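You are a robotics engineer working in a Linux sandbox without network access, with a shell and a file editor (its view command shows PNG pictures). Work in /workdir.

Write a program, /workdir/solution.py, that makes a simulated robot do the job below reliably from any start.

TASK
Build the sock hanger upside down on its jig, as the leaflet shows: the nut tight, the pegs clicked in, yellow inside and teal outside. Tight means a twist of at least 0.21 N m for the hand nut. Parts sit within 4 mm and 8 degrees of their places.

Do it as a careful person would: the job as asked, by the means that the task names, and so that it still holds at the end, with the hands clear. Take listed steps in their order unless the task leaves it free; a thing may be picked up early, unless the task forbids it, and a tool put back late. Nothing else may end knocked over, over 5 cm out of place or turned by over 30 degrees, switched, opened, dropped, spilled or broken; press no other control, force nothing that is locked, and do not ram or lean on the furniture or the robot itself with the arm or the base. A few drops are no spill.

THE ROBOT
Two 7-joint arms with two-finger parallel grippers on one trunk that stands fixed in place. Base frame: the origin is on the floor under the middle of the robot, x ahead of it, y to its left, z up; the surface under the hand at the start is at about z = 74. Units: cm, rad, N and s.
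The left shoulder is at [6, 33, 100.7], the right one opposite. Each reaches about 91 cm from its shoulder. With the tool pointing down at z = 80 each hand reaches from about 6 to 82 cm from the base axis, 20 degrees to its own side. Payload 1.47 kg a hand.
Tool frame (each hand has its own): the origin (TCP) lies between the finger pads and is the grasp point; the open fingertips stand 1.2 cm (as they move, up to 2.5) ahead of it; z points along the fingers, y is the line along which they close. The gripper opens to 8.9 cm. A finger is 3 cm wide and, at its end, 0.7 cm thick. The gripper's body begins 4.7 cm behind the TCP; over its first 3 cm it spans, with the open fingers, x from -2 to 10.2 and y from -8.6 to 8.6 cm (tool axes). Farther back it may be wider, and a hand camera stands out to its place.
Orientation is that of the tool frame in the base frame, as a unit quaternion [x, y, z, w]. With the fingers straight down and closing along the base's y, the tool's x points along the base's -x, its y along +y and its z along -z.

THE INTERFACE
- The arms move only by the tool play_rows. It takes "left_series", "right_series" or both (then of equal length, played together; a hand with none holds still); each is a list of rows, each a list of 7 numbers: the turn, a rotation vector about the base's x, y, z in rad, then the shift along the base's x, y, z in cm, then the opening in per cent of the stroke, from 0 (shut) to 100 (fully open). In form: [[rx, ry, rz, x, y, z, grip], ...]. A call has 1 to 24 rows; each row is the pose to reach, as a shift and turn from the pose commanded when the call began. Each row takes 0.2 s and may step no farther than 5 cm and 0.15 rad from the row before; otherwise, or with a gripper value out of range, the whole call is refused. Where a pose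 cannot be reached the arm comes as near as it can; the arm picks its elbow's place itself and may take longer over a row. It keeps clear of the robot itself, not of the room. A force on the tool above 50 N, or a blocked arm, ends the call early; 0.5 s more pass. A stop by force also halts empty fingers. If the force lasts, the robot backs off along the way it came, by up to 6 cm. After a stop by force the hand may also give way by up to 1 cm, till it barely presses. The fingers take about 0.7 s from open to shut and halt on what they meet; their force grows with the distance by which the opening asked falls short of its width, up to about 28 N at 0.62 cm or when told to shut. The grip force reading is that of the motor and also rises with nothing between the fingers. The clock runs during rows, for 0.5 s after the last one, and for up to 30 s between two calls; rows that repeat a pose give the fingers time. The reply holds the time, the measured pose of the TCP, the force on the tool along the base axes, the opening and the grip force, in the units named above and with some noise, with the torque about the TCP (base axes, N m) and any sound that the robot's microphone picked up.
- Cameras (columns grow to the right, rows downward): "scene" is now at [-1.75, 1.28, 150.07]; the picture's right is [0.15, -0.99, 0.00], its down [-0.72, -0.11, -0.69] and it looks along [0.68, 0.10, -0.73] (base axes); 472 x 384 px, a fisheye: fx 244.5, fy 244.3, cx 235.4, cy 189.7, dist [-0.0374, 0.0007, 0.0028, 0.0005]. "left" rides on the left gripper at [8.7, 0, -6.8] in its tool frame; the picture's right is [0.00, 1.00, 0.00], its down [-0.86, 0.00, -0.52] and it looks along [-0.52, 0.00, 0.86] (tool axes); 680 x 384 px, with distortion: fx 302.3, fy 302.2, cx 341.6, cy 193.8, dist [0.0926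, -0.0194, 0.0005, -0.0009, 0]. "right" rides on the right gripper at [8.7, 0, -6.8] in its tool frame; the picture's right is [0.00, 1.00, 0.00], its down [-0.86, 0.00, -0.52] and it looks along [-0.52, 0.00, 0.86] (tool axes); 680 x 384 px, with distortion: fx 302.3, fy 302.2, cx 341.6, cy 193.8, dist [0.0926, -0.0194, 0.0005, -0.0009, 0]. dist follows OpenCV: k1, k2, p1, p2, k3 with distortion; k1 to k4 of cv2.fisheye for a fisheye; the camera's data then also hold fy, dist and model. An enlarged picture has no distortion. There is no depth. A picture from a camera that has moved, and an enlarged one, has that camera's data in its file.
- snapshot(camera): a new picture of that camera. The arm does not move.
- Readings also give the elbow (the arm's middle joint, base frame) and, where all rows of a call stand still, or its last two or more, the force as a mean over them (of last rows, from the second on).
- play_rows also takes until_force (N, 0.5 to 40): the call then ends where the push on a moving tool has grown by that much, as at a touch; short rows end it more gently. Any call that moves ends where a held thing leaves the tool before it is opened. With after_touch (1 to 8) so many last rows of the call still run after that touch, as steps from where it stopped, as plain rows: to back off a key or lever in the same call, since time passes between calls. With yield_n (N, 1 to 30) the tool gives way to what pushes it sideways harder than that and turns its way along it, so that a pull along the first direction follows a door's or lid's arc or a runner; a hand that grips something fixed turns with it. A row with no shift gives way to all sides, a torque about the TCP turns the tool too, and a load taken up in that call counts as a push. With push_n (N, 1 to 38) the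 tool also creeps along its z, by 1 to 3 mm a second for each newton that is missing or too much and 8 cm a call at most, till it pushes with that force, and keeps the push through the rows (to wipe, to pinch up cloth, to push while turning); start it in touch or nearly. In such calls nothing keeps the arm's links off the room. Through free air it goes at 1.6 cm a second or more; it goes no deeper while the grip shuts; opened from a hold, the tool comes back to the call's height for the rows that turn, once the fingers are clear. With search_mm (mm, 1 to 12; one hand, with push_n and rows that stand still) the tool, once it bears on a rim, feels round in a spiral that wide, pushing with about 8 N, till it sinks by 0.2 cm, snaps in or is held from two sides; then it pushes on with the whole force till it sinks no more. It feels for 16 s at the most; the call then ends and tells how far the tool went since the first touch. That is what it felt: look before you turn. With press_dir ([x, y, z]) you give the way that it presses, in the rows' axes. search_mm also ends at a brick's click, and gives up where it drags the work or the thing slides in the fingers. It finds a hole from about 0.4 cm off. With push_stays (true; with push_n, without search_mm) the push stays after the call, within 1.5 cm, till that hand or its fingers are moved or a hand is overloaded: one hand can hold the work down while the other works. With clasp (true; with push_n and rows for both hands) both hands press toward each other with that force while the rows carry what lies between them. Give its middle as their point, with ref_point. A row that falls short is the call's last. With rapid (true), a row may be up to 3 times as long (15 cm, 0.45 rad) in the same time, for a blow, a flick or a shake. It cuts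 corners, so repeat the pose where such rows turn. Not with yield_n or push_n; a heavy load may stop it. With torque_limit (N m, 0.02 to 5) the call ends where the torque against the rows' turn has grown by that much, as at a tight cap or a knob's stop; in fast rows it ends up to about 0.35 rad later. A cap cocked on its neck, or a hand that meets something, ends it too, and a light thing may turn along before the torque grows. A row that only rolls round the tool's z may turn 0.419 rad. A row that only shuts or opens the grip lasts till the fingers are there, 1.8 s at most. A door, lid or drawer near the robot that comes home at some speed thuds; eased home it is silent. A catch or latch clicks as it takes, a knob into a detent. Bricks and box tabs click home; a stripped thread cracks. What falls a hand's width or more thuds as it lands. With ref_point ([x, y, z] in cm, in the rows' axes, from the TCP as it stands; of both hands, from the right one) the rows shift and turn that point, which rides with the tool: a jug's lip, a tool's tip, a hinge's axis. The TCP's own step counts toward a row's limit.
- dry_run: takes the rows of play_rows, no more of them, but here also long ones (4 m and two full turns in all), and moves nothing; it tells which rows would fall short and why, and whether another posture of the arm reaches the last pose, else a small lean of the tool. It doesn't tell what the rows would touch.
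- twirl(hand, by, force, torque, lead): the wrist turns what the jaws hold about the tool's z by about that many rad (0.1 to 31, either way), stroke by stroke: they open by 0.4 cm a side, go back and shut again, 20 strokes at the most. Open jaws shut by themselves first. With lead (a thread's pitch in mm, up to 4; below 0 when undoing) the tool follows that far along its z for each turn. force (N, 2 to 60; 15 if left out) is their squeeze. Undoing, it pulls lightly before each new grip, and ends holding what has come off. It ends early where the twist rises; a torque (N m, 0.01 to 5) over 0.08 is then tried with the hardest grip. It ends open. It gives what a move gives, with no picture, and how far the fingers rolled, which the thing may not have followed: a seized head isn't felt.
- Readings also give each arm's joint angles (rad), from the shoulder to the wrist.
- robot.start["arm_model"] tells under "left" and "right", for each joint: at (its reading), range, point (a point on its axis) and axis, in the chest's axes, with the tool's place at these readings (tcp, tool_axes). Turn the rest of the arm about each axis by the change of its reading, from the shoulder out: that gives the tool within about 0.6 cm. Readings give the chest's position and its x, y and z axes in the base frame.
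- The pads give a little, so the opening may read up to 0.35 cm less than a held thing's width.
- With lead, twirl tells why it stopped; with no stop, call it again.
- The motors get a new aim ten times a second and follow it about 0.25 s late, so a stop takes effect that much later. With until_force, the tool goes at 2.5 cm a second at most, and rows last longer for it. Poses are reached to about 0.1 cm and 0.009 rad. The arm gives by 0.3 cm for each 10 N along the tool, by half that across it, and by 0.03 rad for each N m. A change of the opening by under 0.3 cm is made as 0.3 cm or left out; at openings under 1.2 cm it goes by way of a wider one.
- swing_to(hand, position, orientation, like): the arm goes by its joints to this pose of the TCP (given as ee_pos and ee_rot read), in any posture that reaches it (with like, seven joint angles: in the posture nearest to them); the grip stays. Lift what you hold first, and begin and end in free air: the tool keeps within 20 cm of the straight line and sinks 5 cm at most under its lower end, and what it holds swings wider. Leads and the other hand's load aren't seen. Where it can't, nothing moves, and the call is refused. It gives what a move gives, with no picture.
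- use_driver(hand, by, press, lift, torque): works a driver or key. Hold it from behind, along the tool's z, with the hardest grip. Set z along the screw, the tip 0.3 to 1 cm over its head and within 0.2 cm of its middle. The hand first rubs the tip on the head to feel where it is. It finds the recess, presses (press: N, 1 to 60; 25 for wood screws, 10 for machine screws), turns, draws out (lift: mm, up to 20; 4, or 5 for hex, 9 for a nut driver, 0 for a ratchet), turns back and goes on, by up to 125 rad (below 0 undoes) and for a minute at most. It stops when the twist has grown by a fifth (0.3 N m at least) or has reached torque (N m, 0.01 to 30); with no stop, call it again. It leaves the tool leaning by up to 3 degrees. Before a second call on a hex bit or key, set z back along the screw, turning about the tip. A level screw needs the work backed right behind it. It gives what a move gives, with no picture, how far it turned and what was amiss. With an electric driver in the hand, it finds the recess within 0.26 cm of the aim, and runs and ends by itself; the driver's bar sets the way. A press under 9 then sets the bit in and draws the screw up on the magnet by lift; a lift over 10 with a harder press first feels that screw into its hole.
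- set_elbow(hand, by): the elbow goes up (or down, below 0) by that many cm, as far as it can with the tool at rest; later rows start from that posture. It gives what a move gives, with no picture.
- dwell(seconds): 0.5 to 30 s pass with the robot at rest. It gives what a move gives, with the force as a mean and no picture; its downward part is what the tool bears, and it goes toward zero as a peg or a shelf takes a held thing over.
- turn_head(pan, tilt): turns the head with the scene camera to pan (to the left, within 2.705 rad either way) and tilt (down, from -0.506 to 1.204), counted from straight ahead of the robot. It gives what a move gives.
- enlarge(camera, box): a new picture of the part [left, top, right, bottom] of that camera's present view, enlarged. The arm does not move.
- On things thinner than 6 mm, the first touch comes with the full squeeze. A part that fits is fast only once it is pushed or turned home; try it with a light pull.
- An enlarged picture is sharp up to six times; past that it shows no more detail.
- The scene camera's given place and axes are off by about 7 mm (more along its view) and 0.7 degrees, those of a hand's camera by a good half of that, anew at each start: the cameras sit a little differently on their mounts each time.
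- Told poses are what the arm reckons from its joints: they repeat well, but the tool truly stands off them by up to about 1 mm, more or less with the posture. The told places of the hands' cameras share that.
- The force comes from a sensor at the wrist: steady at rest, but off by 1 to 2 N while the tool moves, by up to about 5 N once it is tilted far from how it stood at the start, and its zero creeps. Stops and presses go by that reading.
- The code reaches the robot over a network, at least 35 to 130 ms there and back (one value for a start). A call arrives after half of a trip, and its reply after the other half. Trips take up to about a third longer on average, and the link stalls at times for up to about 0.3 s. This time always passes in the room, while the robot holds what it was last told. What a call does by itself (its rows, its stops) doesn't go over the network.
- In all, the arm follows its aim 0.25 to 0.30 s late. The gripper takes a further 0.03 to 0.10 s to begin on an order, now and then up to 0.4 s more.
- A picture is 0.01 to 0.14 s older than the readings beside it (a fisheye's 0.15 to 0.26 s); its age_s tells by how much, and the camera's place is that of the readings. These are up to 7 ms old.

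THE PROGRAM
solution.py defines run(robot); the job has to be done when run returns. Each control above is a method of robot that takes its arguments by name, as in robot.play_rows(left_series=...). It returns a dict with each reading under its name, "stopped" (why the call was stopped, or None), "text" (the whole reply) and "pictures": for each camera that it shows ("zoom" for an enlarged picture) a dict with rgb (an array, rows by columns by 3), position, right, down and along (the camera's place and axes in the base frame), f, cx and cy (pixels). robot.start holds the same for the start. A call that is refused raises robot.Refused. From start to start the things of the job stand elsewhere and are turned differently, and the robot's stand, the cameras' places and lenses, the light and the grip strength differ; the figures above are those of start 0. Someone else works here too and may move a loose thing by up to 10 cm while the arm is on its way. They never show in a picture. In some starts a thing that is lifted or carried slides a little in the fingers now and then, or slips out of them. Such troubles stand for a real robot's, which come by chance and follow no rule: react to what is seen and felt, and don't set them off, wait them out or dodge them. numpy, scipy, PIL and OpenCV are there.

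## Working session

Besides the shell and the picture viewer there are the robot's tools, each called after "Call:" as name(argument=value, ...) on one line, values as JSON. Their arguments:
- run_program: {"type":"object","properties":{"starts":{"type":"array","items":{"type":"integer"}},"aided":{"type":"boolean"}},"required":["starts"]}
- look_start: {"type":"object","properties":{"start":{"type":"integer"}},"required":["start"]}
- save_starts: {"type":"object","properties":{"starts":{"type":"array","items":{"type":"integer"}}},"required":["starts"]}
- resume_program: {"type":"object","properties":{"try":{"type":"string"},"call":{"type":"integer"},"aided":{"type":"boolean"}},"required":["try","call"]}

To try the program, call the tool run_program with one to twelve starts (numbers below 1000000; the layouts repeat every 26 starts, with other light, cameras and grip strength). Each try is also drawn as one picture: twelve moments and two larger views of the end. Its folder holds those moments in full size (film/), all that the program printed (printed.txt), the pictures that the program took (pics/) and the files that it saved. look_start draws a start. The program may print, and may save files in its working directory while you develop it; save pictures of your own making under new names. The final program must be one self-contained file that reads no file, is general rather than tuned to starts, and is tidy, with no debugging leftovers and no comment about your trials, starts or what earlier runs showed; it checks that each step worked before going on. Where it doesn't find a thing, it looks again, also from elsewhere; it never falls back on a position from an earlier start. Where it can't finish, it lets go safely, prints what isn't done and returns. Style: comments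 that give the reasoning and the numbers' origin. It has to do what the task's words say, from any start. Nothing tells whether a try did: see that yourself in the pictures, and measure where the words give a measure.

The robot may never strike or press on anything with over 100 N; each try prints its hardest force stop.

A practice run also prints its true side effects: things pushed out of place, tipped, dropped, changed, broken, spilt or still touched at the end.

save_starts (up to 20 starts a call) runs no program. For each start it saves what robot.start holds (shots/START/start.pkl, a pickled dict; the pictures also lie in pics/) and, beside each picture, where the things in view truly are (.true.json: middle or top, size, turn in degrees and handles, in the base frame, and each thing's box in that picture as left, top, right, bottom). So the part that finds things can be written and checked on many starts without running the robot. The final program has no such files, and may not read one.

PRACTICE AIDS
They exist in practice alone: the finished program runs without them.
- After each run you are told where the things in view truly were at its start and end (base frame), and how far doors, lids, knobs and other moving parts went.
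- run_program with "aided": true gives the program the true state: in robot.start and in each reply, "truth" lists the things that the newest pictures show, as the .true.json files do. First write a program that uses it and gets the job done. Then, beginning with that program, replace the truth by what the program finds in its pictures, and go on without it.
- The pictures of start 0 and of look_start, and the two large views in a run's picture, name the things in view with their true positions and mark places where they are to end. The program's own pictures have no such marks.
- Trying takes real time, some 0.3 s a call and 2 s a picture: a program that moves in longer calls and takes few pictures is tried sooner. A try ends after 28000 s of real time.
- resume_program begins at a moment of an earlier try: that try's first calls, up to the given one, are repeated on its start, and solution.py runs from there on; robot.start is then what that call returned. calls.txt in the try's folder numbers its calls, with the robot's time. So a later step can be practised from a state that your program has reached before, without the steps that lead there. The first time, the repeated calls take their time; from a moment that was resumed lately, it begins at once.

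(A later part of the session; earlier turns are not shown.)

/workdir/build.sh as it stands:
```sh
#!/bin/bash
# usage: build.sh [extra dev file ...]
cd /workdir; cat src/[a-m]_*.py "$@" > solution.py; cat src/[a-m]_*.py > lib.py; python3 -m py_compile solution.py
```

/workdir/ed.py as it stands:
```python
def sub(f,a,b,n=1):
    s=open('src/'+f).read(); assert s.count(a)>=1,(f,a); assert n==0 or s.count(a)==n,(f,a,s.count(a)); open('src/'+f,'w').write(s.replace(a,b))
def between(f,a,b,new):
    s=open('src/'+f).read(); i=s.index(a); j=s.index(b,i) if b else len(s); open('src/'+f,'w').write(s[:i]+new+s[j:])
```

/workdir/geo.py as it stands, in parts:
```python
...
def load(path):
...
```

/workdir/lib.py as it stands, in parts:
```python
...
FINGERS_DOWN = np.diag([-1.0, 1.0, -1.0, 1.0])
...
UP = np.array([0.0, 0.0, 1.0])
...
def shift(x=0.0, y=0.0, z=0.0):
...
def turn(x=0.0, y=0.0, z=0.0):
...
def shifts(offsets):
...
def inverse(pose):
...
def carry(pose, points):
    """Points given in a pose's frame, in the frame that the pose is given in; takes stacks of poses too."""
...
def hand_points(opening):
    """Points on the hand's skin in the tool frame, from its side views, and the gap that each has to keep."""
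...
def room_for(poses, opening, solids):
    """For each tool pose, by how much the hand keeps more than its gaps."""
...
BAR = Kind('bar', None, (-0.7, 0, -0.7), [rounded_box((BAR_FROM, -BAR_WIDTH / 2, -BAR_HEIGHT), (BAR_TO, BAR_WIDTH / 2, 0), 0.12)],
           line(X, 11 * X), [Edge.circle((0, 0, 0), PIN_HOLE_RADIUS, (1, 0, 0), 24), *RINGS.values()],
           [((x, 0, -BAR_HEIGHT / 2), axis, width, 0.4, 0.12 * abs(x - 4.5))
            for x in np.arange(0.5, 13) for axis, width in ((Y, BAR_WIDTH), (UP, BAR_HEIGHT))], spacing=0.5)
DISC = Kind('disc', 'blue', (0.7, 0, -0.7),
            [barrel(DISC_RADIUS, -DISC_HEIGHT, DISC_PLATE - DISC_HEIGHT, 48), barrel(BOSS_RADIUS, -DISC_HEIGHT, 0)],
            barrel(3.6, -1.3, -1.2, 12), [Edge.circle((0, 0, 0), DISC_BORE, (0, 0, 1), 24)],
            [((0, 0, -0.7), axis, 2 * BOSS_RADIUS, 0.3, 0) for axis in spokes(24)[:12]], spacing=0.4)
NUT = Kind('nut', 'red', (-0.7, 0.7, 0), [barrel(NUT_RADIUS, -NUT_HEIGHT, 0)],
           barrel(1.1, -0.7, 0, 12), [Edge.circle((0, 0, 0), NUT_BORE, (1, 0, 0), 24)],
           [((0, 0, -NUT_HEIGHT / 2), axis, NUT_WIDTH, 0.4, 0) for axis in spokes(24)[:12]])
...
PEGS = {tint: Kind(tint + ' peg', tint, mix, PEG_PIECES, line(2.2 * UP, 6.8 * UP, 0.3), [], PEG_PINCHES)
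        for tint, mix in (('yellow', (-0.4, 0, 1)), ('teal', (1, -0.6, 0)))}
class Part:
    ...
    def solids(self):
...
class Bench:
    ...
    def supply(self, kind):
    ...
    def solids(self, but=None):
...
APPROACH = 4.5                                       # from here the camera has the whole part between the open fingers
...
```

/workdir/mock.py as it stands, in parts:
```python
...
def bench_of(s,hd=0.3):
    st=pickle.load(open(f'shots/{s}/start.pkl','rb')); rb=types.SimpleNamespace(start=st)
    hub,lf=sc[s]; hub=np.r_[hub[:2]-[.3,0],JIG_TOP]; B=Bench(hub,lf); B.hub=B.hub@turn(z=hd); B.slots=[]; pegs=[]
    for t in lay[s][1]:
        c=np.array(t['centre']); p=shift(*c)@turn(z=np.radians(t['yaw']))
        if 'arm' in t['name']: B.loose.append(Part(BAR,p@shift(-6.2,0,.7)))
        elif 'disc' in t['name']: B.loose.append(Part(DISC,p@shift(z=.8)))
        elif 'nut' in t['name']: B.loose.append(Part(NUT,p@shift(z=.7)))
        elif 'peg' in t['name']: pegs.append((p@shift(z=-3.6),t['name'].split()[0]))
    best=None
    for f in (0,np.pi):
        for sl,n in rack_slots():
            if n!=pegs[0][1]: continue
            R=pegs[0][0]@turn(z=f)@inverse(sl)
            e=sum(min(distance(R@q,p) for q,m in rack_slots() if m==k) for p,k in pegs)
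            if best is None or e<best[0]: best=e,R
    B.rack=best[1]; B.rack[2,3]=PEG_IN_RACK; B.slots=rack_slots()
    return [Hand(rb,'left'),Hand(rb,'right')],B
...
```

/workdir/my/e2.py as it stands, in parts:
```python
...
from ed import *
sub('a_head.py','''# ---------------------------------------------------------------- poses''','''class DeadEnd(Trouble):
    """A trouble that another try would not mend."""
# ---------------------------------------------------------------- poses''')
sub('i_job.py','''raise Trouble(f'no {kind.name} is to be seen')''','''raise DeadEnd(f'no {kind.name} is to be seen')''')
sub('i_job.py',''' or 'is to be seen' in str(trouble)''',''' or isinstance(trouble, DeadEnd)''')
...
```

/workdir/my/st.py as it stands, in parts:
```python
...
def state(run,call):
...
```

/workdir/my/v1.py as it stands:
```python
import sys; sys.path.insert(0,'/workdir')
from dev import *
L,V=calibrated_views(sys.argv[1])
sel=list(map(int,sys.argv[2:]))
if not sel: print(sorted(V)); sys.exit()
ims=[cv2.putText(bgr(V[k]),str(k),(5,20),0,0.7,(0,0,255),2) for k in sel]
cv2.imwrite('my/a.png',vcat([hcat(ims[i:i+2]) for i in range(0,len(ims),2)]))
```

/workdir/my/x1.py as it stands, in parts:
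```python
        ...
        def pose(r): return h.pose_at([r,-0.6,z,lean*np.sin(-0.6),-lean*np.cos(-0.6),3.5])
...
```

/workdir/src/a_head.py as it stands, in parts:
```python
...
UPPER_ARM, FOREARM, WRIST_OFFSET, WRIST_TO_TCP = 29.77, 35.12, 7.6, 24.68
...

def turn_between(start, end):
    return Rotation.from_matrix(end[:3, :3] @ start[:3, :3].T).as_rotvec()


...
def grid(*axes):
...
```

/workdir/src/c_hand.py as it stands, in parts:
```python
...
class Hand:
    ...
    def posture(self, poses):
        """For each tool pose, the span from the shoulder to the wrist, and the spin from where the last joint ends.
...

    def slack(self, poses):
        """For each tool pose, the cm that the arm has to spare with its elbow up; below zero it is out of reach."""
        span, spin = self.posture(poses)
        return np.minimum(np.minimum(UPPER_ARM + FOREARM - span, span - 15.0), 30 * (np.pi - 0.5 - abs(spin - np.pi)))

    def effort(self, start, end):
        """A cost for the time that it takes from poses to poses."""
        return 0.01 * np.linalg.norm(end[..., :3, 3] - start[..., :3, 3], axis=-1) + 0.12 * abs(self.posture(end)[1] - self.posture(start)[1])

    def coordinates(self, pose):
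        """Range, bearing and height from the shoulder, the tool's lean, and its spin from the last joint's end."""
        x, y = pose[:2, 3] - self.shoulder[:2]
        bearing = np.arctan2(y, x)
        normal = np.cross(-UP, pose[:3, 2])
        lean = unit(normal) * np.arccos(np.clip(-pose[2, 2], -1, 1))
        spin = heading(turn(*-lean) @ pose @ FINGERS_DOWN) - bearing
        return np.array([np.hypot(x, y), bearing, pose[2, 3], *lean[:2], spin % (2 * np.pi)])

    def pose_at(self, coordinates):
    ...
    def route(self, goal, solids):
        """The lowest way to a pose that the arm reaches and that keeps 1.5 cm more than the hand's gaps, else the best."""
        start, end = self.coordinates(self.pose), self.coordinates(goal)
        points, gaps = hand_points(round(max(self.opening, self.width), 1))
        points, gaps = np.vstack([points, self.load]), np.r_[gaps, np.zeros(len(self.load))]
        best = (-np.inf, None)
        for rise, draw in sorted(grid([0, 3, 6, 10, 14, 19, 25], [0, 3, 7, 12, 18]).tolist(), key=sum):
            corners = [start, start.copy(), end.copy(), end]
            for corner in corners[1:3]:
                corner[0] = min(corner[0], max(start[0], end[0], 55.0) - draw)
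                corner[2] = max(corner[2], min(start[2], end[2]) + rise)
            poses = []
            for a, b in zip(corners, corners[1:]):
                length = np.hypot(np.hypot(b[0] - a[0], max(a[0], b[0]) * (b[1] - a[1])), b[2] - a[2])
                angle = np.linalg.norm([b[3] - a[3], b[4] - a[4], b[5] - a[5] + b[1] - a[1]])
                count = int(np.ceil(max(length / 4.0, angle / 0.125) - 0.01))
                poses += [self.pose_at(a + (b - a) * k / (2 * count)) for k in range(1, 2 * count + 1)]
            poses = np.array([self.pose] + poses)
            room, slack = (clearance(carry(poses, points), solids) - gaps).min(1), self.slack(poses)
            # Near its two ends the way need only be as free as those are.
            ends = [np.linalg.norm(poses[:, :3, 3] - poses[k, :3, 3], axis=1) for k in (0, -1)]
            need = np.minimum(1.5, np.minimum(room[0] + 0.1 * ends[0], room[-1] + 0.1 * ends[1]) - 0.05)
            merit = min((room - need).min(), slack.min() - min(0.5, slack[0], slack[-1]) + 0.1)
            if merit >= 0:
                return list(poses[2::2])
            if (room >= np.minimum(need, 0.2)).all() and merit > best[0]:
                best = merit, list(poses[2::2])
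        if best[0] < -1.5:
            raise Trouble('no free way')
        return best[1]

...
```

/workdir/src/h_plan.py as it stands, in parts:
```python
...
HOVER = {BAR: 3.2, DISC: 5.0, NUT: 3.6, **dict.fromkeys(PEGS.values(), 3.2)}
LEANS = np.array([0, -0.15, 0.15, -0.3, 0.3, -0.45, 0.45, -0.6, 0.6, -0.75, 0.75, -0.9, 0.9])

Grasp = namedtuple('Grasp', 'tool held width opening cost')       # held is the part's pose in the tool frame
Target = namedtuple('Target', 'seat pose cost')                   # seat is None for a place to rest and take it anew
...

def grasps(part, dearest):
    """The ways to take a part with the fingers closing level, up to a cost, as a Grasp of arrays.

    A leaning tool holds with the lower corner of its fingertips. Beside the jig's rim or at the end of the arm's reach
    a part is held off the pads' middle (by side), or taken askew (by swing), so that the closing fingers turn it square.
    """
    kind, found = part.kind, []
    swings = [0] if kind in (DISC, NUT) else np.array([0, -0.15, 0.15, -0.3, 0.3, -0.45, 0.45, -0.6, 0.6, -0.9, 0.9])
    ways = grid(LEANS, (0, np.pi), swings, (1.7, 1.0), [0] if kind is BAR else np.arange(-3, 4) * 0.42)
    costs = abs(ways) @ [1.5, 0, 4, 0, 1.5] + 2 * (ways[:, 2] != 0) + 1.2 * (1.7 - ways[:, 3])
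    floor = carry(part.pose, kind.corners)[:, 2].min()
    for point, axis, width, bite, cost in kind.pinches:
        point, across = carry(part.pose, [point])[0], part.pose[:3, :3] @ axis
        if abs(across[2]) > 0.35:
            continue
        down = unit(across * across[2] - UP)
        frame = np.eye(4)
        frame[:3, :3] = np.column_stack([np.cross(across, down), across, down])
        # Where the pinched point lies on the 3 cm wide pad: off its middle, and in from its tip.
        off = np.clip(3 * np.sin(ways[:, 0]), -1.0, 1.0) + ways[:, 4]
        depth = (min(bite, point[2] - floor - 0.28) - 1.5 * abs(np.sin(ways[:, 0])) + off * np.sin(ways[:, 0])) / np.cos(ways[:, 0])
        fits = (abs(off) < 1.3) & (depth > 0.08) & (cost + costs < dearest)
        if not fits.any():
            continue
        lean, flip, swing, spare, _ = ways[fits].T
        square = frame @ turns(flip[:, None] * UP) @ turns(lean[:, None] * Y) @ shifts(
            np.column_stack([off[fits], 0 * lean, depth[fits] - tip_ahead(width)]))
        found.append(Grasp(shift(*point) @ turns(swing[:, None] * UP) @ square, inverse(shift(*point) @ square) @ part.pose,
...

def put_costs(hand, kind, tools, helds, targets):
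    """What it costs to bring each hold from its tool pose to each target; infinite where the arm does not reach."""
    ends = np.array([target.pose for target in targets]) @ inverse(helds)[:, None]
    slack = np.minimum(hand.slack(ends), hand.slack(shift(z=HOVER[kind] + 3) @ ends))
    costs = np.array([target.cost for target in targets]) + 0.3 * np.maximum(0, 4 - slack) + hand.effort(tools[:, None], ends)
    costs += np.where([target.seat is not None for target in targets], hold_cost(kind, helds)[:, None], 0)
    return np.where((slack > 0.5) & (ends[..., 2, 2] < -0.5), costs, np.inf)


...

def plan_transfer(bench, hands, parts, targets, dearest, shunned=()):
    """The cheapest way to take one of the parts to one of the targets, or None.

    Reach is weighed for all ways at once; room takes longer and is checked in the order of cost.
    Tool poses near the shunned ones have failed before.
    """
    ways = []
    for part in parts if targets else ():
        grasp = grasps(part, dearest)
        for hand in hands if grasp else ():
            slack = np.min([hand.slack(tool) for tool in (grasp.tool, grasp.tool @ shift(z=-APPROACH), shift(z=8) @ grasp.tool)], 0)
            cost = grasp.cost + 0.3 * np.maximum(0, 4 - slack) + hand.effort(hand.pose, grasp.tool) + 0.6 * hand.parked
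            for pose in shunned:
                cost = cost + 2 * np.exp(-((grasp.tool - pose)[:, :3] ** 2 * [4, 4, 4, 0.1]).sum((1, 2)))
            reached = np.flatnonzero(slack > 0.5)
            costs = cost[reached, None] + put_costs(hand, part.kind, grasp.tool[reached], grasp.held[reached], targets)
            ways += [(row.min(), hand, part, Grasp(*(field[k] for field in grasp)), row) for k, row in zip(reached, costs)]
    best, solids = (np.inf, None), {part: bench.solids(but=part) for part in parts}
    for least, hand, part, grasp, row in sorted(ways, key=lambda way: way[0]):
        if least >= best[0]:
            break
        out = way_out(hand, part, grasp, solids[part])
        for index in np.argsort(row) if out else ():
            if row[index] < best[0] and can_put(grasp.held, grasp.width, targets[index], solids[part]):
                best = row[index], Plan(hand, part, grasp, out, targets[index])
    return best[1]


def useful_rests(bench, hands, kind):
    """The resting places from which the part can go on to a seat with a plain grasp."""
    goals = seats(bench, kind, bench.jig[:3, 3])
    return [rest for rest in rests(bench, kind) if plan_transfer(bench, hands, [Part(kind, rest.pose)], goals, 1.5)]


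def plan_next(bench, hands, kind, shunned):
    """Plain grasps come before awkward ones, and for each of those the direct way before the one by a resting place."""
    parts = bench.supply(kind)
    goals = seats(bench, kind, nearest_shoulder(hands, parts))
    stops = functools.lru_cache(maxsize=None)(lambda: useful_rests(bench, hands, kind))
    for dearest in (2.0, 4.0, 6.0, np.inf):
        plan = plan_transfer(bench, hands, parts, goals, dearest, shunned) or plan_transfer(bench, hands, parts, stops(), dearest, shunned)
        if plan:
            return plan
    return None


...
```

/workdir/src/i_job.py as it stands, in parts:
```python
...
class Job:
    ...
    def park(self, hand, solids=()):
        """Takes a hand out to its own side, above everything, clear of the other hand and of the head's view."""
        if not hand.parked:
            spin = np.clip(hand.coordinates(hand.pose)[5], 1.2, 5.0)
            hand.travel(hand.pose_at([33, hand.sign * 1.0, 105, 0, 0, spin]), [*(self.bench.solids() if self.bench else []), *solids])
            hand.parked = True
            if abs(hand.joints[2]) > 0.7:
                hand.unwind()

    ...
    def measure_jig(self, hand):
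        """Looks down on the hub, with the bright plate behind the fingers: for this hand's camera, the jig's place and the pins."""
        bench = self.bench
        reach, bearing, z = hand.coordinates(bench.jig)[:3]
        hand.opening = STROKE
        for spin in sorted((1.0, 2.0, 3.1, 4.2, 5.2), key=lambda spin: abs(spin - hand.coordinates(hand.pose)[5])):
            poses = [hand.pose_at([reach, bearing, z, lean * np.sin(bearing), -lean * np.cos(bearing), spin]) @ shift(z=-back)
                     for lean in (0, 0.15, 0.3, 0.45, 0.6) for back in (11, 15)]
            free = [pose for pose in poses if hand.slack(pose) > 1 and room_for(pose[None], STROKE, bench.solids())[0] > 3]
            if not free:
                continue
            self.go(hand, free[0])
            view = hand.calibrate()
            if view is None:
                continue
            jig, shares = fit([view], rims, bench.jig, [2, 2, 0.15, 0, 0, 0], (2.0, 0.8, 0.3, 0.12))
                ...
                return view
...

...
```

```bash
cd /workdir; python3 - <<'E'
import pickle
L=pickle.load(open('/workdir/runs/023_start18/log.pkl','rb'))
for i,(n,k,r) in enumerate(L[:100]):
    if n=='snapshot': print(i,k['camera'],[(t['name'][7:],t['centre'][2],t['yaw'],t['tilt']) for t in r.get('truth',[]) if t['name'] in('hanger arm','hanger hub') and t['centre'][2]>80])
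E
python3 sum.py runs/023_start18 38 75 | cut -c1-210;  python3 my/v1.py runs/023_start18 48 58 60 62
```

```text
4 scene []
7 right []
9 right []
14 left []
16 left []
19 left []
27 left [('arm', 85.6, 30.0, 0)]
32 left [('arm', 82.4, 30.0, 0)]
35 left [('arm', 82.4, 30.0, 0)]
42 left [('arm', 85.7, -30.0, 0), ('arm', 82.4, 30.0, 0)]
48 left [('arm', 82.4, -32.0, 0), ('arm', 82.4, 29.0, 0)]
50 left [('arm', 82.4, -32.0, 0), ('arm', 82.4, 29.0, 0)]
57 left [('arm', 82.4, -32.0, 0), ('arm', 82.4, 29.0, 0), ('arm', 85.5, -151.0, 0)]
60 left [('arm', 82.4, -32.0, 0), ('arm', 82.4, 29.0, 0), ('arm', 85.6, -173.0, 1)]
63 left [('arm', 82.4, -32.0, 0), ('arm', 82.4, 29.0, 0), ('arm', 85.5, 158.0, 0)]
66 left [('arm', 82.4, -32.0, 0), ('arm', 82.4, 29.0, 0), ('arm', 85.6, 132.0, 0)]
69 left [('arm', 82.4, -32.0, 0), ('arm', 82.4, 29.0, 0), ('arm', 85.6, 109.0, 1)]
75 left [('arm', 82.4, -32.0, 0), ('arm', 82.4, 30.0, 0), ('arm', 82.4, 109.0, 0)]
77 left [('arm', 82.4, -32.0, 0), ('arm', 82.4, 30.0, 0), ('arm', 82.4, 109.0, 0)]
85 left [('arm', 85.6, 80.0, 0), ('arm', 82.4, -32.0, 0), ('arm', 82.4, 30.0, 0), ('arm', 82.4, 109.0, 0)]
90 left [('arm', 82.4, 81.0, 0), ('arm', 82.4, -32.0, 0), ('arm', 82.4, 30.0, 0), ('arm', 82.4, 109.0, 0)]
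92 left [('arm', 82.4, 81.0, 0), ('arm', 82.4, -32.0, 0), ('arm', 82.4, 30.0, 0), ('arm', 82.4, 109.0, 0)]
99 left [('arm', 85.7, -9.0, 0), ('arm', 82.4, -32.0, 0), ('arm', 82.4, 30.0, 0), ('arm', 82.4, 109.0, 0)]
38 play_rows l 1 {'until_force': 8} t 73.2 [81.3  35.29 77.6 ] w 1.21 F [ 0.5  0.2 -0.9] j [ 0.47  1.18 -0.67  1.13  0.08  0.67  1.15]  
39 play_rows l 2 {'until_force': 8} t 74.2 [81.2  35.18 78.53] w 1.21 F [ 0.5  0.1 -0.8] j [ 0.46  1.16 -0.66  1.14  0.09  0.69  1.13]  
40 play_rows l 17 {} t 78.2 [66.64  0.56 91.11] w 1.21 F [-0.1  1.1  1.5] j [ 0.46  0.47  0.03  1.84  0.06  0.23 -0.1 ]  
41 play_rows l 3 {} t 79.4 [66.77  0.59 88.19] w 1.21 F [0.4 1.  1.8] j [ 0.47  0.52  0.02  1.85  0.06  0.17 -0.09]  
42 snapshot {'camera': 'left'}
43 play_rows l 2 {} t 80.6 [66.74  0.52 86.51] w 1.21 F [-0.2  1.   2. ] j [ 0.46  0.56  0.04  1.85  0.06  0.13 -0.11]  
44 play_rows l 8 {'until_force': 3} t 82.7 [66.72  0.54 85.45] w 1.21 F [0.1 0.9 3.1] j [ 0.45  0.58  0.04  1.86  0.06  0.09 -0.11] stopped in row 8 (left hand): the force on the tool changed by as much as was 
45 play_rows l 2 {'push_n': 6, 'search_mm': 4, 'press_dir': [0, 0, -1]} t 89.3 [66.44  0.59 85.04] w 1.21 F [0.8 0.7 2.6] j [ 0.42  0.58  0.09  1.89  0.06  0.03 -0.14] stopped in row 2 (left hand): it sank and 
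46 play_rows l 2 {} t 90.5 [66.44  0.58 85.04] w 2.39 F [0.  1.  2.2] j [ 0.41  0.58  0.09  1.89  0.06  0.03 -0.14]  
47 play_rows l 5 {} t 92.2 [66.44  0.61 91.06] w 2.39 F [-0.1  1.3  2.2] j [ 0.42  0.46  0.08  1.88  0.06  0.16 -0.13]  
48 snapshot {'camera': 'left'}
49 play_rows l 19 {} t 96.8 [78.01 23.33 81.59] w 2.88 F [ 0.   0.1 -0.7] j [ 0.4   1.17 -0.46  0.76  0.14  1.21  1.37]  
50 snapshot {'camera': 'left'}
51 play_rows l 10 {'until_force': 6} t 99.6 [78.47 24.73 77.39] w 2.88 F [ 0.   0.2 -0.5] j [ 0.38  1.23 -0.45  0.77  0.14  1.13  1.36]  
52 play_rows l 2 {} t 100.8 [78.47 24.73 77.39] w 1.21 F [ 0.1  0.2 -0.6] j [ 0.38  1.23 -0.45  0.77  0.14  1.13  1.36]  
53 play_rows l 1 {'until_force': 8} t 101.6 [78.48 24.84 77.59] w 1.21 F [ 0.2  0.1 -1. ] j [ 0.38  1.23 -0.45  0.76  0.14  1.14  1.36]  
54 play_rows l 2 {'until_force': 8} t 102.7 [78.58 24.72 78.74] w 1.21 F [ 0.1  0.2 -0.9] j [ 0.38  1.22 -0.45  0.76  0.13  1.15  1.35]  
55 play_rows l 15 {} t 106.4 [54.6   0.55 91.17] w 1.21 F [0.3 0.7 0. ] j [ 1.02  0.37 -0.4   1.8  -0.16  0.88  1.26]  
56 play_rows l 3 {} t 107.6 [54.71  0.58 88.22] w 1.21 F [0.2 0.4 0. ] j [ 1.02  0.42 -0.39  1.83 -0.18  0.81  1.28]  
57 snapshot {'camera': 'left'}
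58 play_rows l 7 {} t 110.0 [54.1   2.97 91.21] w 1.21 F [0.  0.7 0.3] j [ 0.93  0.25 -0.34  1.97 -0.16  0.72  0.83]  
59 play_rows l 3 {} t 111.2 [54.11  3.01 88.24] w 1.21 F [0.  0.4 0.5] j [ 0.93  0.3  -0.34  2.02 -0.16  0.63  0.85]  
60 snapshot {'camera': 'left'}
61 play_rows l 8 {} t 113.5 [54.48  6.58 91.2 ] w 1.21 F [-0.3  0.5  0.9] j [ 0.78  0.16 -0.27  2.12  0.01  0.57  0.11]  
62 play_rows l 4 {} t 114.9 [54.43  6.57 88.16] w 1.21 F [0.  0.7 0.8] j [ 0.76  0.21 -0.26  2.15  0.04  0.49  0.09]  
63 snapshot {'camera': 'left'}
64 play_rows l 7 {} t 117.1 [56.19  9.08 91.24] w 1.21 F [-0.3  0.5  1. ] j [ 0.62  0.18 -0.21  2.07  0.26  0.64 -0.61]  
65 play_rows l 4 {} t 118.5 [56.21  9.15 88.25] w 1.21 F [-0.3  0.7  1.1] j [ 0.68  0.23 -0.27  2.11  0.34  0.56 -0.68]  
66 snapshot {'camera': 'left'}
67 play_rows l 7 {} t 120.6 [58.61 10.49 91.2 ] w 1.21 F [-0.5  0.6  0.9] j [ 0.54  0.28 -0.22  1.92  0.42  0.8  -1.18]  
68 play_rows l 3 {} t 121.8 [58.61 10.48 88.29] w 1.21 F [-0.4  0.6  0.9] j [ 0.53  0.32 -0.21  1.95  0.44  0.74 -1.21]  
69 snapshot {'camera': 'left'}
70 play_rows l 2 {} t 123.0 [58.62 10.61 86.78] w 1.21 F [-0.3  0.6  1.4] j [ 0.53  0.34 -0.2   1.96  0.46  0.7  -1.22]  
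71 play_rows l 8 {'until_force': 3} t 124.6 [58.64 10.51 86.23] w 1.21 F [-0.8  0.4  1.5] j [ 0.52  0.35 -0.19  1.97  0.47  0.68 -1.23] stopped in row 5 (left hand): the force on the tool changed by as much as 
72 play_rows l 2 {'push_n': 6, 'search_mm': 4, 'press_dir': [0, 0, -1]} t 130.4 [58.34 10.32 85.12] w 1.21 F [-0.3  0.8  1.5] j [ 0.51  0.36 -0.17  1.99  0.48  0.65 -1.24] stopped in row 2 (left hand): it sank 
73 play_rows l 2 {} t 131.6 [58.35 10.32 85.12] w 2.39 F [-0.4  0.6  1.2] j [ 0.51  0.36 -0.17  1.99  0.48  0.65 -1.24]  
74 play_rows l 5 {} t 133.2 [58.38 10.31 91.11] w 2.39 F [-0.4  0.5  1.1] j [ 0.52  0.27 -0.2   1.94  0.4   0.78 -1.16]  Traceback (most recent call last):
  File "/workdir/my/v1.py", line 6, in <module>
    ims=[cv2.putText(bgr(V[k]),str(k),(5,20),0,0.7,(0,0,255),2) for k in sel]
                         ~^^^
KeyError: 58
```

```bash
cd /workdir; python3 my/v1.py runs/023_start18 57 60 75 99
```

```text
(no output)
```

View /workdir/my/a.png

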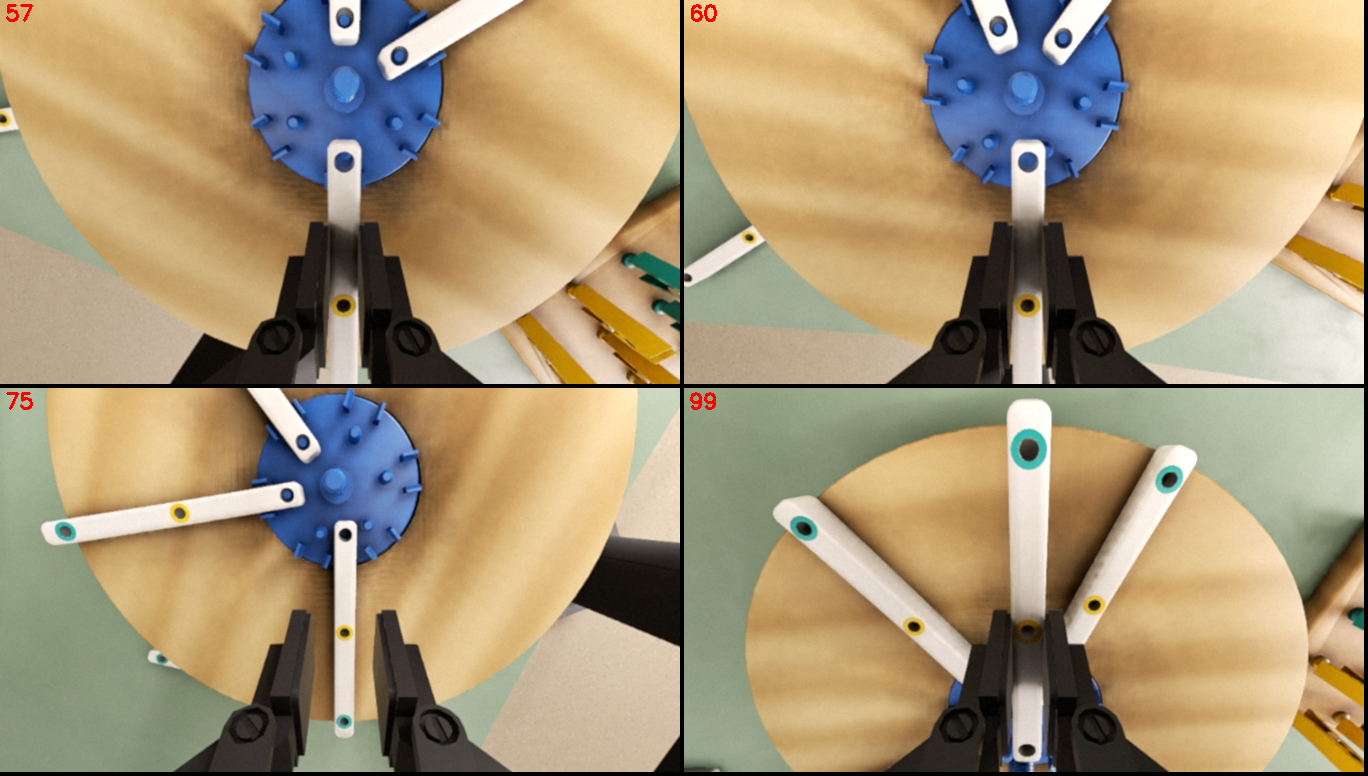

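```bash
cd /workdir; for r in 023_start12 023_start23 019_start1 019_start3 022_start1; do echo $r; grep -h '^ after\|^pick' runs/$r/printed.txt | awk '/^pick/{k=$2" "$3; s=$(NF-2)} /^ after/{sub(/.*\] /,"",$0)==0; print k, "seat",s, $0}' | cut -c1-110 | tail -14; done; python3 - <<'E'
import pickle,numpy as np
for run in ('023_start12','023_start23','019_start1','019_start3'):
    L=pickle.load(open(f'/workdir/runs/{run}/log.pkl','rb'))
    print(run)
    for i,(n,k,r) in list(enumerate(L))[::-1]:
        T=r.get('truth',[])
        hub=[t for t in T if t['name']=='hanger hub']; b=[t for t in T if t['name']=='hanger arm']
        if hub: print(i,hub,[(t['centre'],t['yaw']) for t in b]); break
E
```

```text
023_start12
disc right seat 0 29.9 sag -0.00 swing [-0.7  0.   0.3 -0.  -0.   0.1]
nut right seat 0 29.6 sag -0.00 swing [-0.5 -0.4  0.3 -0.   0.5  0. ]
yellow peg seat 4 27.1 sag 0.04 swing [-0.6 -0.5  0.2 -0.   0.2  0. ]
yellow peg seat 3 27.3 sag -0.03 swing [-0.5 -0.4  0.4 -0.1  0.2  0.1]
yellow peg seat 2 29.5 sag 0.01 swing [-0.3 -0.2  1.2  0.  -0.   0.1]
yellow peg seat 5 29.1 sag -0.02 swing [-0.2 -0.1  1.3  0.1  0.1 -1.2]
yellow peg seat 1 30.7 sag 0.03 swing [-0.8  0.5  1.2 -0.1  0.1 -0.9]
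yellow peg seat 0 30.7 sag -0.03 swing [-0.4  0.6  1.5 -0.1  0.1 -1.3]
teal peg seat 4 31.4 sag -0.00 swing [-0.8  0.3  1.2  0.1 -0.1 -1.7]
teal peg seat 0 31.2 sag -0.08 swing [-0.9  0.3  1.2  0.1 -0.1 -1.7]
teal peg seat 5 31.6 sag 0.10 swing [-1.8  0.4  1.2  0.1 -0.1 -1.6]
teal peg seat 3 31.4 sag 0.01 swing [-1.8  0.4  1.2  0.3 -0.3 -1.5]
teal peg seat 2 33.6 sag -0.10 swing [-1.7  0.4  1.4  0.2 -0.2 -1.5]
teal peg seat 1 34.7 sag -0.12 swing [-1.2 -0.3  1.9  0.7  0.3 -1. ]
023_start23
bar left seat 3 29.0 sag -0.06 swing [0. 0. 0. 0. 0. 0.]
bar left seat 1 28.8 sag -0.02 swing [ 0. -0.  0.  0.  0.  0.]
bar left seat 0 28.5 sag 0.10 swing [-0.1  0.1  0.   0.   0.   0. ]
bar left seat 2 28.8 sag 0.00 swing [-0.1  0.1 -0.1  0.1  0.   0. ]
bar left seat 4 28.9 sag 0.03 swing [-0.1  0.1 -0.1  0.1  0.   0. ]
bar left seat 5 28.7 sag 0.01 swing [-0.1  0.1 -0.1  0.   0.2 -0. ]
disc right seat 0 28.9 sag 0.03 swing [-0.5  0.1 -0.1  0.1  0.2 -0.5]
nut right seat 0 28.5 sag 0.03 swing [ 0.   0.2 -0.2  0.2 -0.  -1.7]
yellow peg seat 0 28.7 sag 0.10 swing [ 0.   0.4 -0.2  0.2 -0.  -1.7]
yellow peg seat 1 29.6 sag 0.05 swing [-0.6  0.4  0.1  0.1 -0.1 -1.8]
yellow peg seat 4 28.9 sag -0.05 swing [-0.4  0.5  0.3  0.3 -0.3 -1.5]
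yellow peg seat 2 30.7 sag 0.04 swing [-0.4  0.4  0.9  0.4 -0.7 -2.1]
yellow peg seat 3 31.9 sag -0.04 swing [-0.3  0.5  1.1  0.3 -0.6 -2. ]
019_start1
bar right seat 3 29.8 sag 0.01
bar right seat 4 29.9 sag 0.03
bar right seat 1 29.9 sag 0.04
bar left seat 0 29.7 sag 0.01
bar left seat 2 29.7 sag 0.00
bar left seat 5 29.6 sag 0.04
disc right seat 0 29.7 sag 0.05
nut right seat 0 29.2 sag 0.03
yellow peg seat 4 28.1 sag -0.14
019_start3
bar left seat 0 29.8 sag 0.08
bar left seat 1 30.2 sag 0.07
bar left seat 2 30.5 sag 0.06
bar left seat 3 30.5 sag 0.07
bar right seat 5 30.4 sag -0.01
bar right seat 4 30.6 sag 0.01
disc right seat 0 30.5 sag 0.02
nut right seat 0 29.2 sag 0.08
yellow peg seat 4 34.4 sag -0.03
yellow peg seat 2 33.0 sag 0.03
022_start1
yellow peg seat 4 29.2 sag -0.13
yellow peg seat 3 32.8 sag -0.06
yellow peg seat 2 32.9 sag 0.00
yellow peg seat 1 32.8 sag 0.06
yellow peg seat 5 32.6 sag 0.13
yellow peg seat 0 32.7 sag 0.05
teal peg seat 4 33.1 sag 0.13
teal peg seat 0 32.1 sag 0.03
teal peg seat 5 33.3 sag 0.16
teal peg seat 2 31.5 sag -0.03
teal peg seat 3 31.4 sag -0.11
teal peg seat 1 32.6 sag -0.03
023_start12
629 [{'name': 'hanger hub', 'centre': [45.9, -1.0, 80.7], 'size': [9.2, 9.2, 11.3], 'yaw': -88.0, 'tilt': 0, 'foot_top_z': [75.0, 86.3]}] [([38.4, -5.9, 82.4], -146.0), ([53.3, 3.7, 82.4], 33.0), ([53.7, -5.2, 82.4], -27.0), ([46.3, -9.8, 82.4], -86.0), ([45.4, 7.8, 82.4], 94.0), ([37.9, 2.9, 82.4], 155.0)]
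023_start23
019_start1
110 [{'name': 'hanger hub', 'centre': [46.0, -1.0, 80.7], 'size': [9.2, 9.2, 11.3], 'yaw': -90.0, 'tilt': 0, 'foot_top_z': [75.0, 86.3]}] [([38.3, -5.4, 82.4], -150.0), ([38.3, 3.4, 82.4], 150.0), ([53.6, -5.5, 85.6], -30.0), ([46.0, 7.8, 82.4], 90.0), ([46.0, -9.9, 82.4], -90.0), ([53.6, 3.4, 82.4], 30.0)]
019_start3
665 [{'name': 'hanger hub', 'centre': [41.1, -6.0, 80.7], 'size': [9.2, 9.2, 11.3], 'yaw': -89.0, 'tilt': 0, 'foot_top_z': [75.0, 86.3]}] [([41.0, 2.8, 82.4], 91.0), ([33.4, -10.5, 82.4], -150.0), ([48.7, -10.4, 82.4], -30.0), ([48.7, -1.6, 82.4], 30.0), ([33.4, -1.7, 82.4], 151.0), ([41.2, -14.9, 82.4], -89.0)]
```

```bash
cd /workdir; for r in 023_start12 023_start18 023_start23; do echo $r; grep -h '^ stroke' runs/$r/printed.txt | tail -2 | cut -c1-120;  grep -h '^ twist' runs/$r/printed.txt | awk '{printf "%.2f@%s ", $2,$4} END{print ""}'; done; grep -n "hand nut\|nut" start0/pics/*.json | head -3; ls start0 start0/pics
```

```text
023_start12
 stroke 36.0 z 87.47 [-0.9 -0.2  0.3] [-0.01, -0.08, 0.02] 3.23 2.32 
 stroke 37.5 z 87.52 [-0.1 -0.5  0.5] [0.03, 0.07, -0.02] 3.16 -0.55 d): the torque grew by the amount asked; t
0.02@5.327 0.11@5.248 0.20@5.177 0.20@5.095 0.17@5.024 0.13@4.943 0.32@4.868 
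023_start18
 stroke 35.2 z 87.64 [-3.3 -0.8  2.4] [-0.05, -0.14, 0.04] 3.25 2.39 
 stroke 37.4 z 87.57 [-1.7  0.3 -0.3] [-0.03, -0.16, -0.01] 3.19 0.29 d): the torque grew by the amount asked; t
0.00@5.322 0.01@5.235 0.01@5.163 0.01@5.08 0.02@4.996 0.02@4.918 0.10@5.326 0.16@5.244 0.18@5.168 0.26@5.09 0.21@5.057 0.21@4.986 0.22@4.923 0.20@4.858 0.14@4.785 0.19@4.71 0.31@4.634 
023_start23
 stroke 36.0 z 87.57 [-1.5 -2.8  1.9] [0.09, -0.21, 0.01] 3.26 2.16 
 stroke 37.4 z 87.45 [-0.7 -1.3 -0.4] [0.1, -0.23, -0.04] 3.23 -0.71 d): the torque grew by the amount asked; t
0.02@5.323 0.03@5.244 0.07@5.169 0.20@5.091 0.26@5.02 0.23@4.983 0.37@4.931 
start0:
pics

start0/pics:
000_left.json
000_left.png
000_right.json
000_right.png
000_scene.json
000_scene.png
```

```bash
cd /workdir; cp -r src my/src_023; cat > my/e1.py <<'E'
import sys; sys.path.insert(0,'/workdir')
from ed import *
sub('a_head.py','''def turn_between(start, end):''','''def nearest_turn(angle, to, period=2 * np.pi):
    return to + (angle - to + period / 2) % period - period / 2


def turn_between(start, end):''')
between('c_hand.py','    def slack(self, poses):','    def effort(','''    def stretch(self, poses):
        """For each tool pose, the cm by which the arm could still stretch or fold."""
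        span = self.posture(poses)[0]
        return np.minimum(UPPER_ARM + FOREARM - span, span - 15.0)

    def slack(self, poses):
        """For each tool pose, the cm that the arm has to spare with its elbow up; below zero it is out of reach."""
        return np.minimum(self.stretch(poses), 30 * (np.pi - 0.5 - abs(self.posture(poses)[1] - np.pi)))

''')
sub('c_hand.py','''*lean[:2], spin % (2 * np.pi)])
''','''*lean[:2], nearest_turn(spin, self.posture(pose)[1])])

    def standing(self):
        """The coordinates as the tool stands; near the last joint's end only its reading tells on which side the spin is."""
        coordinates = self.coordinates(self.pose)
        return np.r_[coordinates[:5], nearest_turn(coordinates[5], np.pi - self.joints[6])]
''')
sub('c_hand.py','start, end = self.coordinates(self.pose), self.coordinates(goal)','start, end = self.standing(), self.coordinates(goal)')
sub('c_hand.py','.min(1), self.slack(poses)','.min(1), self.stretch(poses)')
sub('c_hand.py','np.r_[gaps, np.zeros(len(self.load))]','np.r_[gaps, np.full(len(self.load), 0.2)]')
sub('c_hand.py','if (room >= np.minimum(need, 0.2)).all() and merit > best[0]:','if (room >= np.minimum(need, 0)).all() and merit > best[0]:')
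sub('i_job.py','np.clip(hand.coordinates(hand.pose)[5], 1.2, 5.0)','np.clip(hand.standing()[5], 1.2, 5.0)')
sub('i_job.py','abs(spin - hand.coordinates(hand.pose)[5])','abs(spin - hand.standing()[5])')

# planner
sub('h_plan.py','''Grasp = namedtuple(''','''# Plain grasps come before awkward ones; at last those are tried whose lean and swing lie between the usual steps.
TIERS = [(2.0, 0, 0), (4.0, 0, 0), (6.0, 0, 0)] + [(np.inf, *between) for between in grid([0, -0.05, 0.05], [0, -0.05, 0.05])]

Grasp = namedtuple(''')
sub('h_plan.py','def grasps(part, dearest):','def grasps(part, dearest, more_lean=0.0, more_swing=0.0):')
sub('h_plan.py','''grid(LEANS, (0, np.pi), swings, (1.7''','''grid(LEANS + more_lean, (0, np.pi), swings + more_swing, (1.7''')
sub('h_plan.py','swings = [0] if kind in (DISC, NUT) else np.array([0, -0.15, 0.15, -0.3, 0.3, -0.45, 0.45, -0.6, 0.6, -0.9, 0.9])','swings = np.zeros(1) if kind in (DISC, NUT) else LEANS')
sub('h_plan.py','''def put_costs(''','''def reach_cost(slack):
    """The arm follows to within 0.1 cm of full stretch, but grows soft in the last half cm."""
    return np.where(slack > 0.12, 0.3 * np.maximum(0, 4 - slack) + 8 * np.maximum(0, 0.7 - slack), np.inf)


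def put_costs(''')
sub('h_plan.py','+ 0.3 * np.maximum(0, 4 - slack) + hand.effort(tools[:, None], ends)','+ reach_cost(slack - 0.3) + hand.effort(tools[:, None], ends)')
sub('h_plan.py','np.where((slack > 0.5) & (ends[..., 2, 2] < -0.5), costs, np.inf)','np.where(ends[..., 2, 2] < -0.5, costs, np.inf)')
sub('h_plan.py','cost = grasp.cost + 0.3 * np.maximum(0, 4 - slack) + hand','cost = grasp.cost + reach_cost(slack) + hand')
sub('h_plan.py','reached = np.flatnonzero(slack > 0.5)','reached = np.flatnonzero(cost < tier[0] + 3)')
sub('h_plan.py','def plan_transfer(bench, hands, parts, targets, dearest, shunned=()):','def plan_transfer(bench, hands, parts, targets, tier, shunned=()):')
sub('h_plan.py','grasp = grasps(part, dearest)','grasp = grasps(part, *tier)')
sub('h_plan.py','goals, 1.5)]','goals, TIERS[0])]')
between('h_plan.py','    for dearest in (2.0, 4.0, 6.0, np.inf):','        if plan:','''    for tier in TIERS:
        plan = plan_transfer(bench, hands, parts, goals, tier, shunned) or plan_transfer(bench, hands, parts, stops(), tier, shunned)
''')
E
python3 my/e1.py && ./build.sh rec.py; cat > my/t1.py <<'E'
from st import *
import time
def show(P):
    if P is None: print('none'); return
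    g=P.grasp; print(P.hand.side,P.part.kind.name,P.part.middle,'lean %.2f open %.1f cost %.1f slack %.2f'%(np.arccos(-g.tool[2,2].clip(-1,1)),g.opening,g.cost,P.hand.slack(g.tool)),'seat',P.target.seat,[(p-g.tool)[:3,3] for p in P.way_out])
if __name__=='__main__':
  for run,call,kind in (('023_start5',96,BAR),('023_start23',346,PEGS['yellow'])):
    L,hands,b=state(run,call); t=time.time(); show(plan_next(b,hands,kind,())); print(time.time()-t)
E
python3 my/t1.py
```

```text
none
9.093591451644897
left yellow peg [42.712  2.941 78.35 ] lean 0.00 open 2.2 cost 2.7 slack 24.29 seat 5 [array([0.  , 0.  , 1.05]), array([-1.5 ,  0.  ,  2.55])]
4.3738789558410645
```

```bash
cd /workdir; cat > my/t3.py <<'E'
from st import *
from scipy.optimize import differential_evolution
L,hands,b=state('023_start5',96)
part=b.supply(BAR)[0]; sol=b.solids(but=part); h=hands[0]
def tool(v,flip):
    x,lean,swing,roll,depth=v
    # lower corner of the pad at x, depth under the top
    return part.pose@shift(x,0,-depth)@turn(z=swing)@turn(x=roll)@turn(y=lean)@turn(z=flip)@FINGERS_DOWN@shift(1.5*np.sign(lean)*(1 if flip==0 else -1)*(+1),0,-2.5)
for flip in (0,np.pi):
  for rolls in (1e-6,0.3):
    def f(v,pr=False):
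        T=tool(v,flip); op=1.2/np.cos(v[2])+2.4*abs(np.tan(v[2]))+1.0
        path=T@shifts(np.linspace(-APPROACH,0,4)[:,None]*UP)
        room=room_for(path,op,sol).min(); sl=h.slack(T)
        if pr: print(flip,v.round(2),'room %.2f slack %.2f'%(room,sl),'lowest',carry(T,hand_points(round(op,1))[0])[:,2].min().round(2))
        return -min(room,(sl-0.12))
    r=differential_evolution(f,[(-0.5,4),(-1.2,0),(-0.6,0.6),(-rolls,rolls),(0.85,1.15)],maxiter=40,popsize=10,seed=1,polish=False); f(r.x,True)
g=grasps(part,np.inf)
k=np.argmax(np.where(g.opening<2.3,h.slack(g.tool),-9)-abs(np.arccos(-g.tool[:,2,2].clip(-1,1))-.75)*100)
print(carry(inverse(part.pose)@g.tool[k],[(1.5,0,2.5),(-1.5,0,2.5)]))
E
python3 my/t3.py
```

```text
0 [-0.5  -0.68 -0.03  0.    0.85] room 0.18 slack 0.30 lowest 74.54
0 [-0.49 -0.69  0.11 -0.11  0.85] room 0.25 slack 0.40 lowest 74.32
3.141592653589793 [-0.17 -1.09 -0.11 -0.    0.85] room 0.48 slack 2.85 lowest 74.55
3.141592653589793 [-0.23 -1.08 -0.04 -0.    0.85] room 0.47 slack 1.60 lowest 74.54
[[ 0.181 -0.    -1.091]
 [ 2.376  0.     0.954]]
```

```bash
cd /workdir; cat > my/e2.py <<'E'
import sys; sys.path.insert(0,'/workdir')
from ed import *
sub('h_plan.py','LEANS = np.array([0, -0.15, 0.15, -0.3, 0.3, -0.45, 0.45, -0.6, 0.6, -0.75, 0.75, -0.9, 0.9])\n','')
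sub('h_plan.py','swings = np.zeros(1) if kind in (DISC, NUT) else LEANS','leans, swings = 0.15 * np.arange(-7, 8), 0.15 * (np.zeros(1) if kind in (DISC, NUT) else np.arange(-6, 7))')
sub('h_plan.py','grid(LEANS + more_lean','grid(leans + more_lean')
sub('h_plan.py','off = np.clip(3 * np.sin(ways[:, 0]), -1.0, 1.0) + ways[:, 4]','off = np.sign(ways[:, 0]) * np.interp(abs(ways[:, 0]), [0, 0.35, 0.7, 1.05], [0, 1.0, 1.0, 1.25]) + ways[:, 4]')
sub('h_plan.py','ends[..., 2, 2] < -0.5','ends[..., 2, 2] < -0.42')
E
python3 my/e2.py && ./build.sh rec.py; python3 my/t1.py; sed -i 's/B.slots=rack_slots()$/B.slots=rack_slots()/' mock.py; time python3 mock.py 5 6 8 12 15 18 19
```

```text
right bar [82.317 -2.463 74.7  ] lean 1.05 open 2.9 cost 2.1 slack 0.51 seat None [array([0. , 0. , 0.3]), array([0. , 0. , 1.3])]
0.2275099754333496
left yellow peg [42.712  2.941 78.35 ] lean 0.00 open 2.2 cost 2.7 slack 24.29 seat 5 [array([0.  , 0.  , 1.05]), array([-1.5 ,  0.  ,  2.55])]
4.452828645706177
5 bL bLl0.15 bL bL bRl0.90s0.1>rest bR bLl0.90s0.9 dRl0.15 nR yRl0.30 yRl0.30 yR yR yR yR tRl0.45 tRl0.45 tR tR tR tR 2s
6 bRa2 bL bL bLa2 bL bLl1.05>rest bL dR nR yR yR yR yR yR yR tR tR tR tR tR tR 4s
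8 bR bRl0.30a2 bLl0.60 bL bLl0.30 bLl0.75s0.6 dRl0.45 nRl0.45a3>rest nR yRl0.15 yRl0.15 yR yR yR yR tRl0.45 tRl0.45 tR tR tR tR 3s
12 bL bL bL bL bLl0.30 bLl0.45s0.1a2>rest(12s) bL dR nR yR yR yR yR yR yR tR tR tRl0.15 tR tR tRl0.15 13s
15 bL bL bL bL bRl0.45a2>rest bR bRl1.05a3>rest bR dR nR yR yR yR yR yR yR tR tR tR tR tR tR 6s
18 bLl0.15a2 bL bL bLl0.60 bLl0.45 bLl0.15s0.1a2>rest bL dRl0.15 nR yRl0.45 yRl0.45 yRl0.45 yR yR yR tRl0.75 tRl0.75 tRl0.60 tR tR tR 2s
19 bR bRl0.30 bLl0.30 bL bLl0.90 bRl0.75s0.6a5(10s) dRl0.15 nR yRl0.15 yR yR yR yR yR tRl0.45 tRl0.30 tRl0.30 tR tR tR 12s
real	0m42.181s
user	0m41.738s
sys	0m0.178s
```

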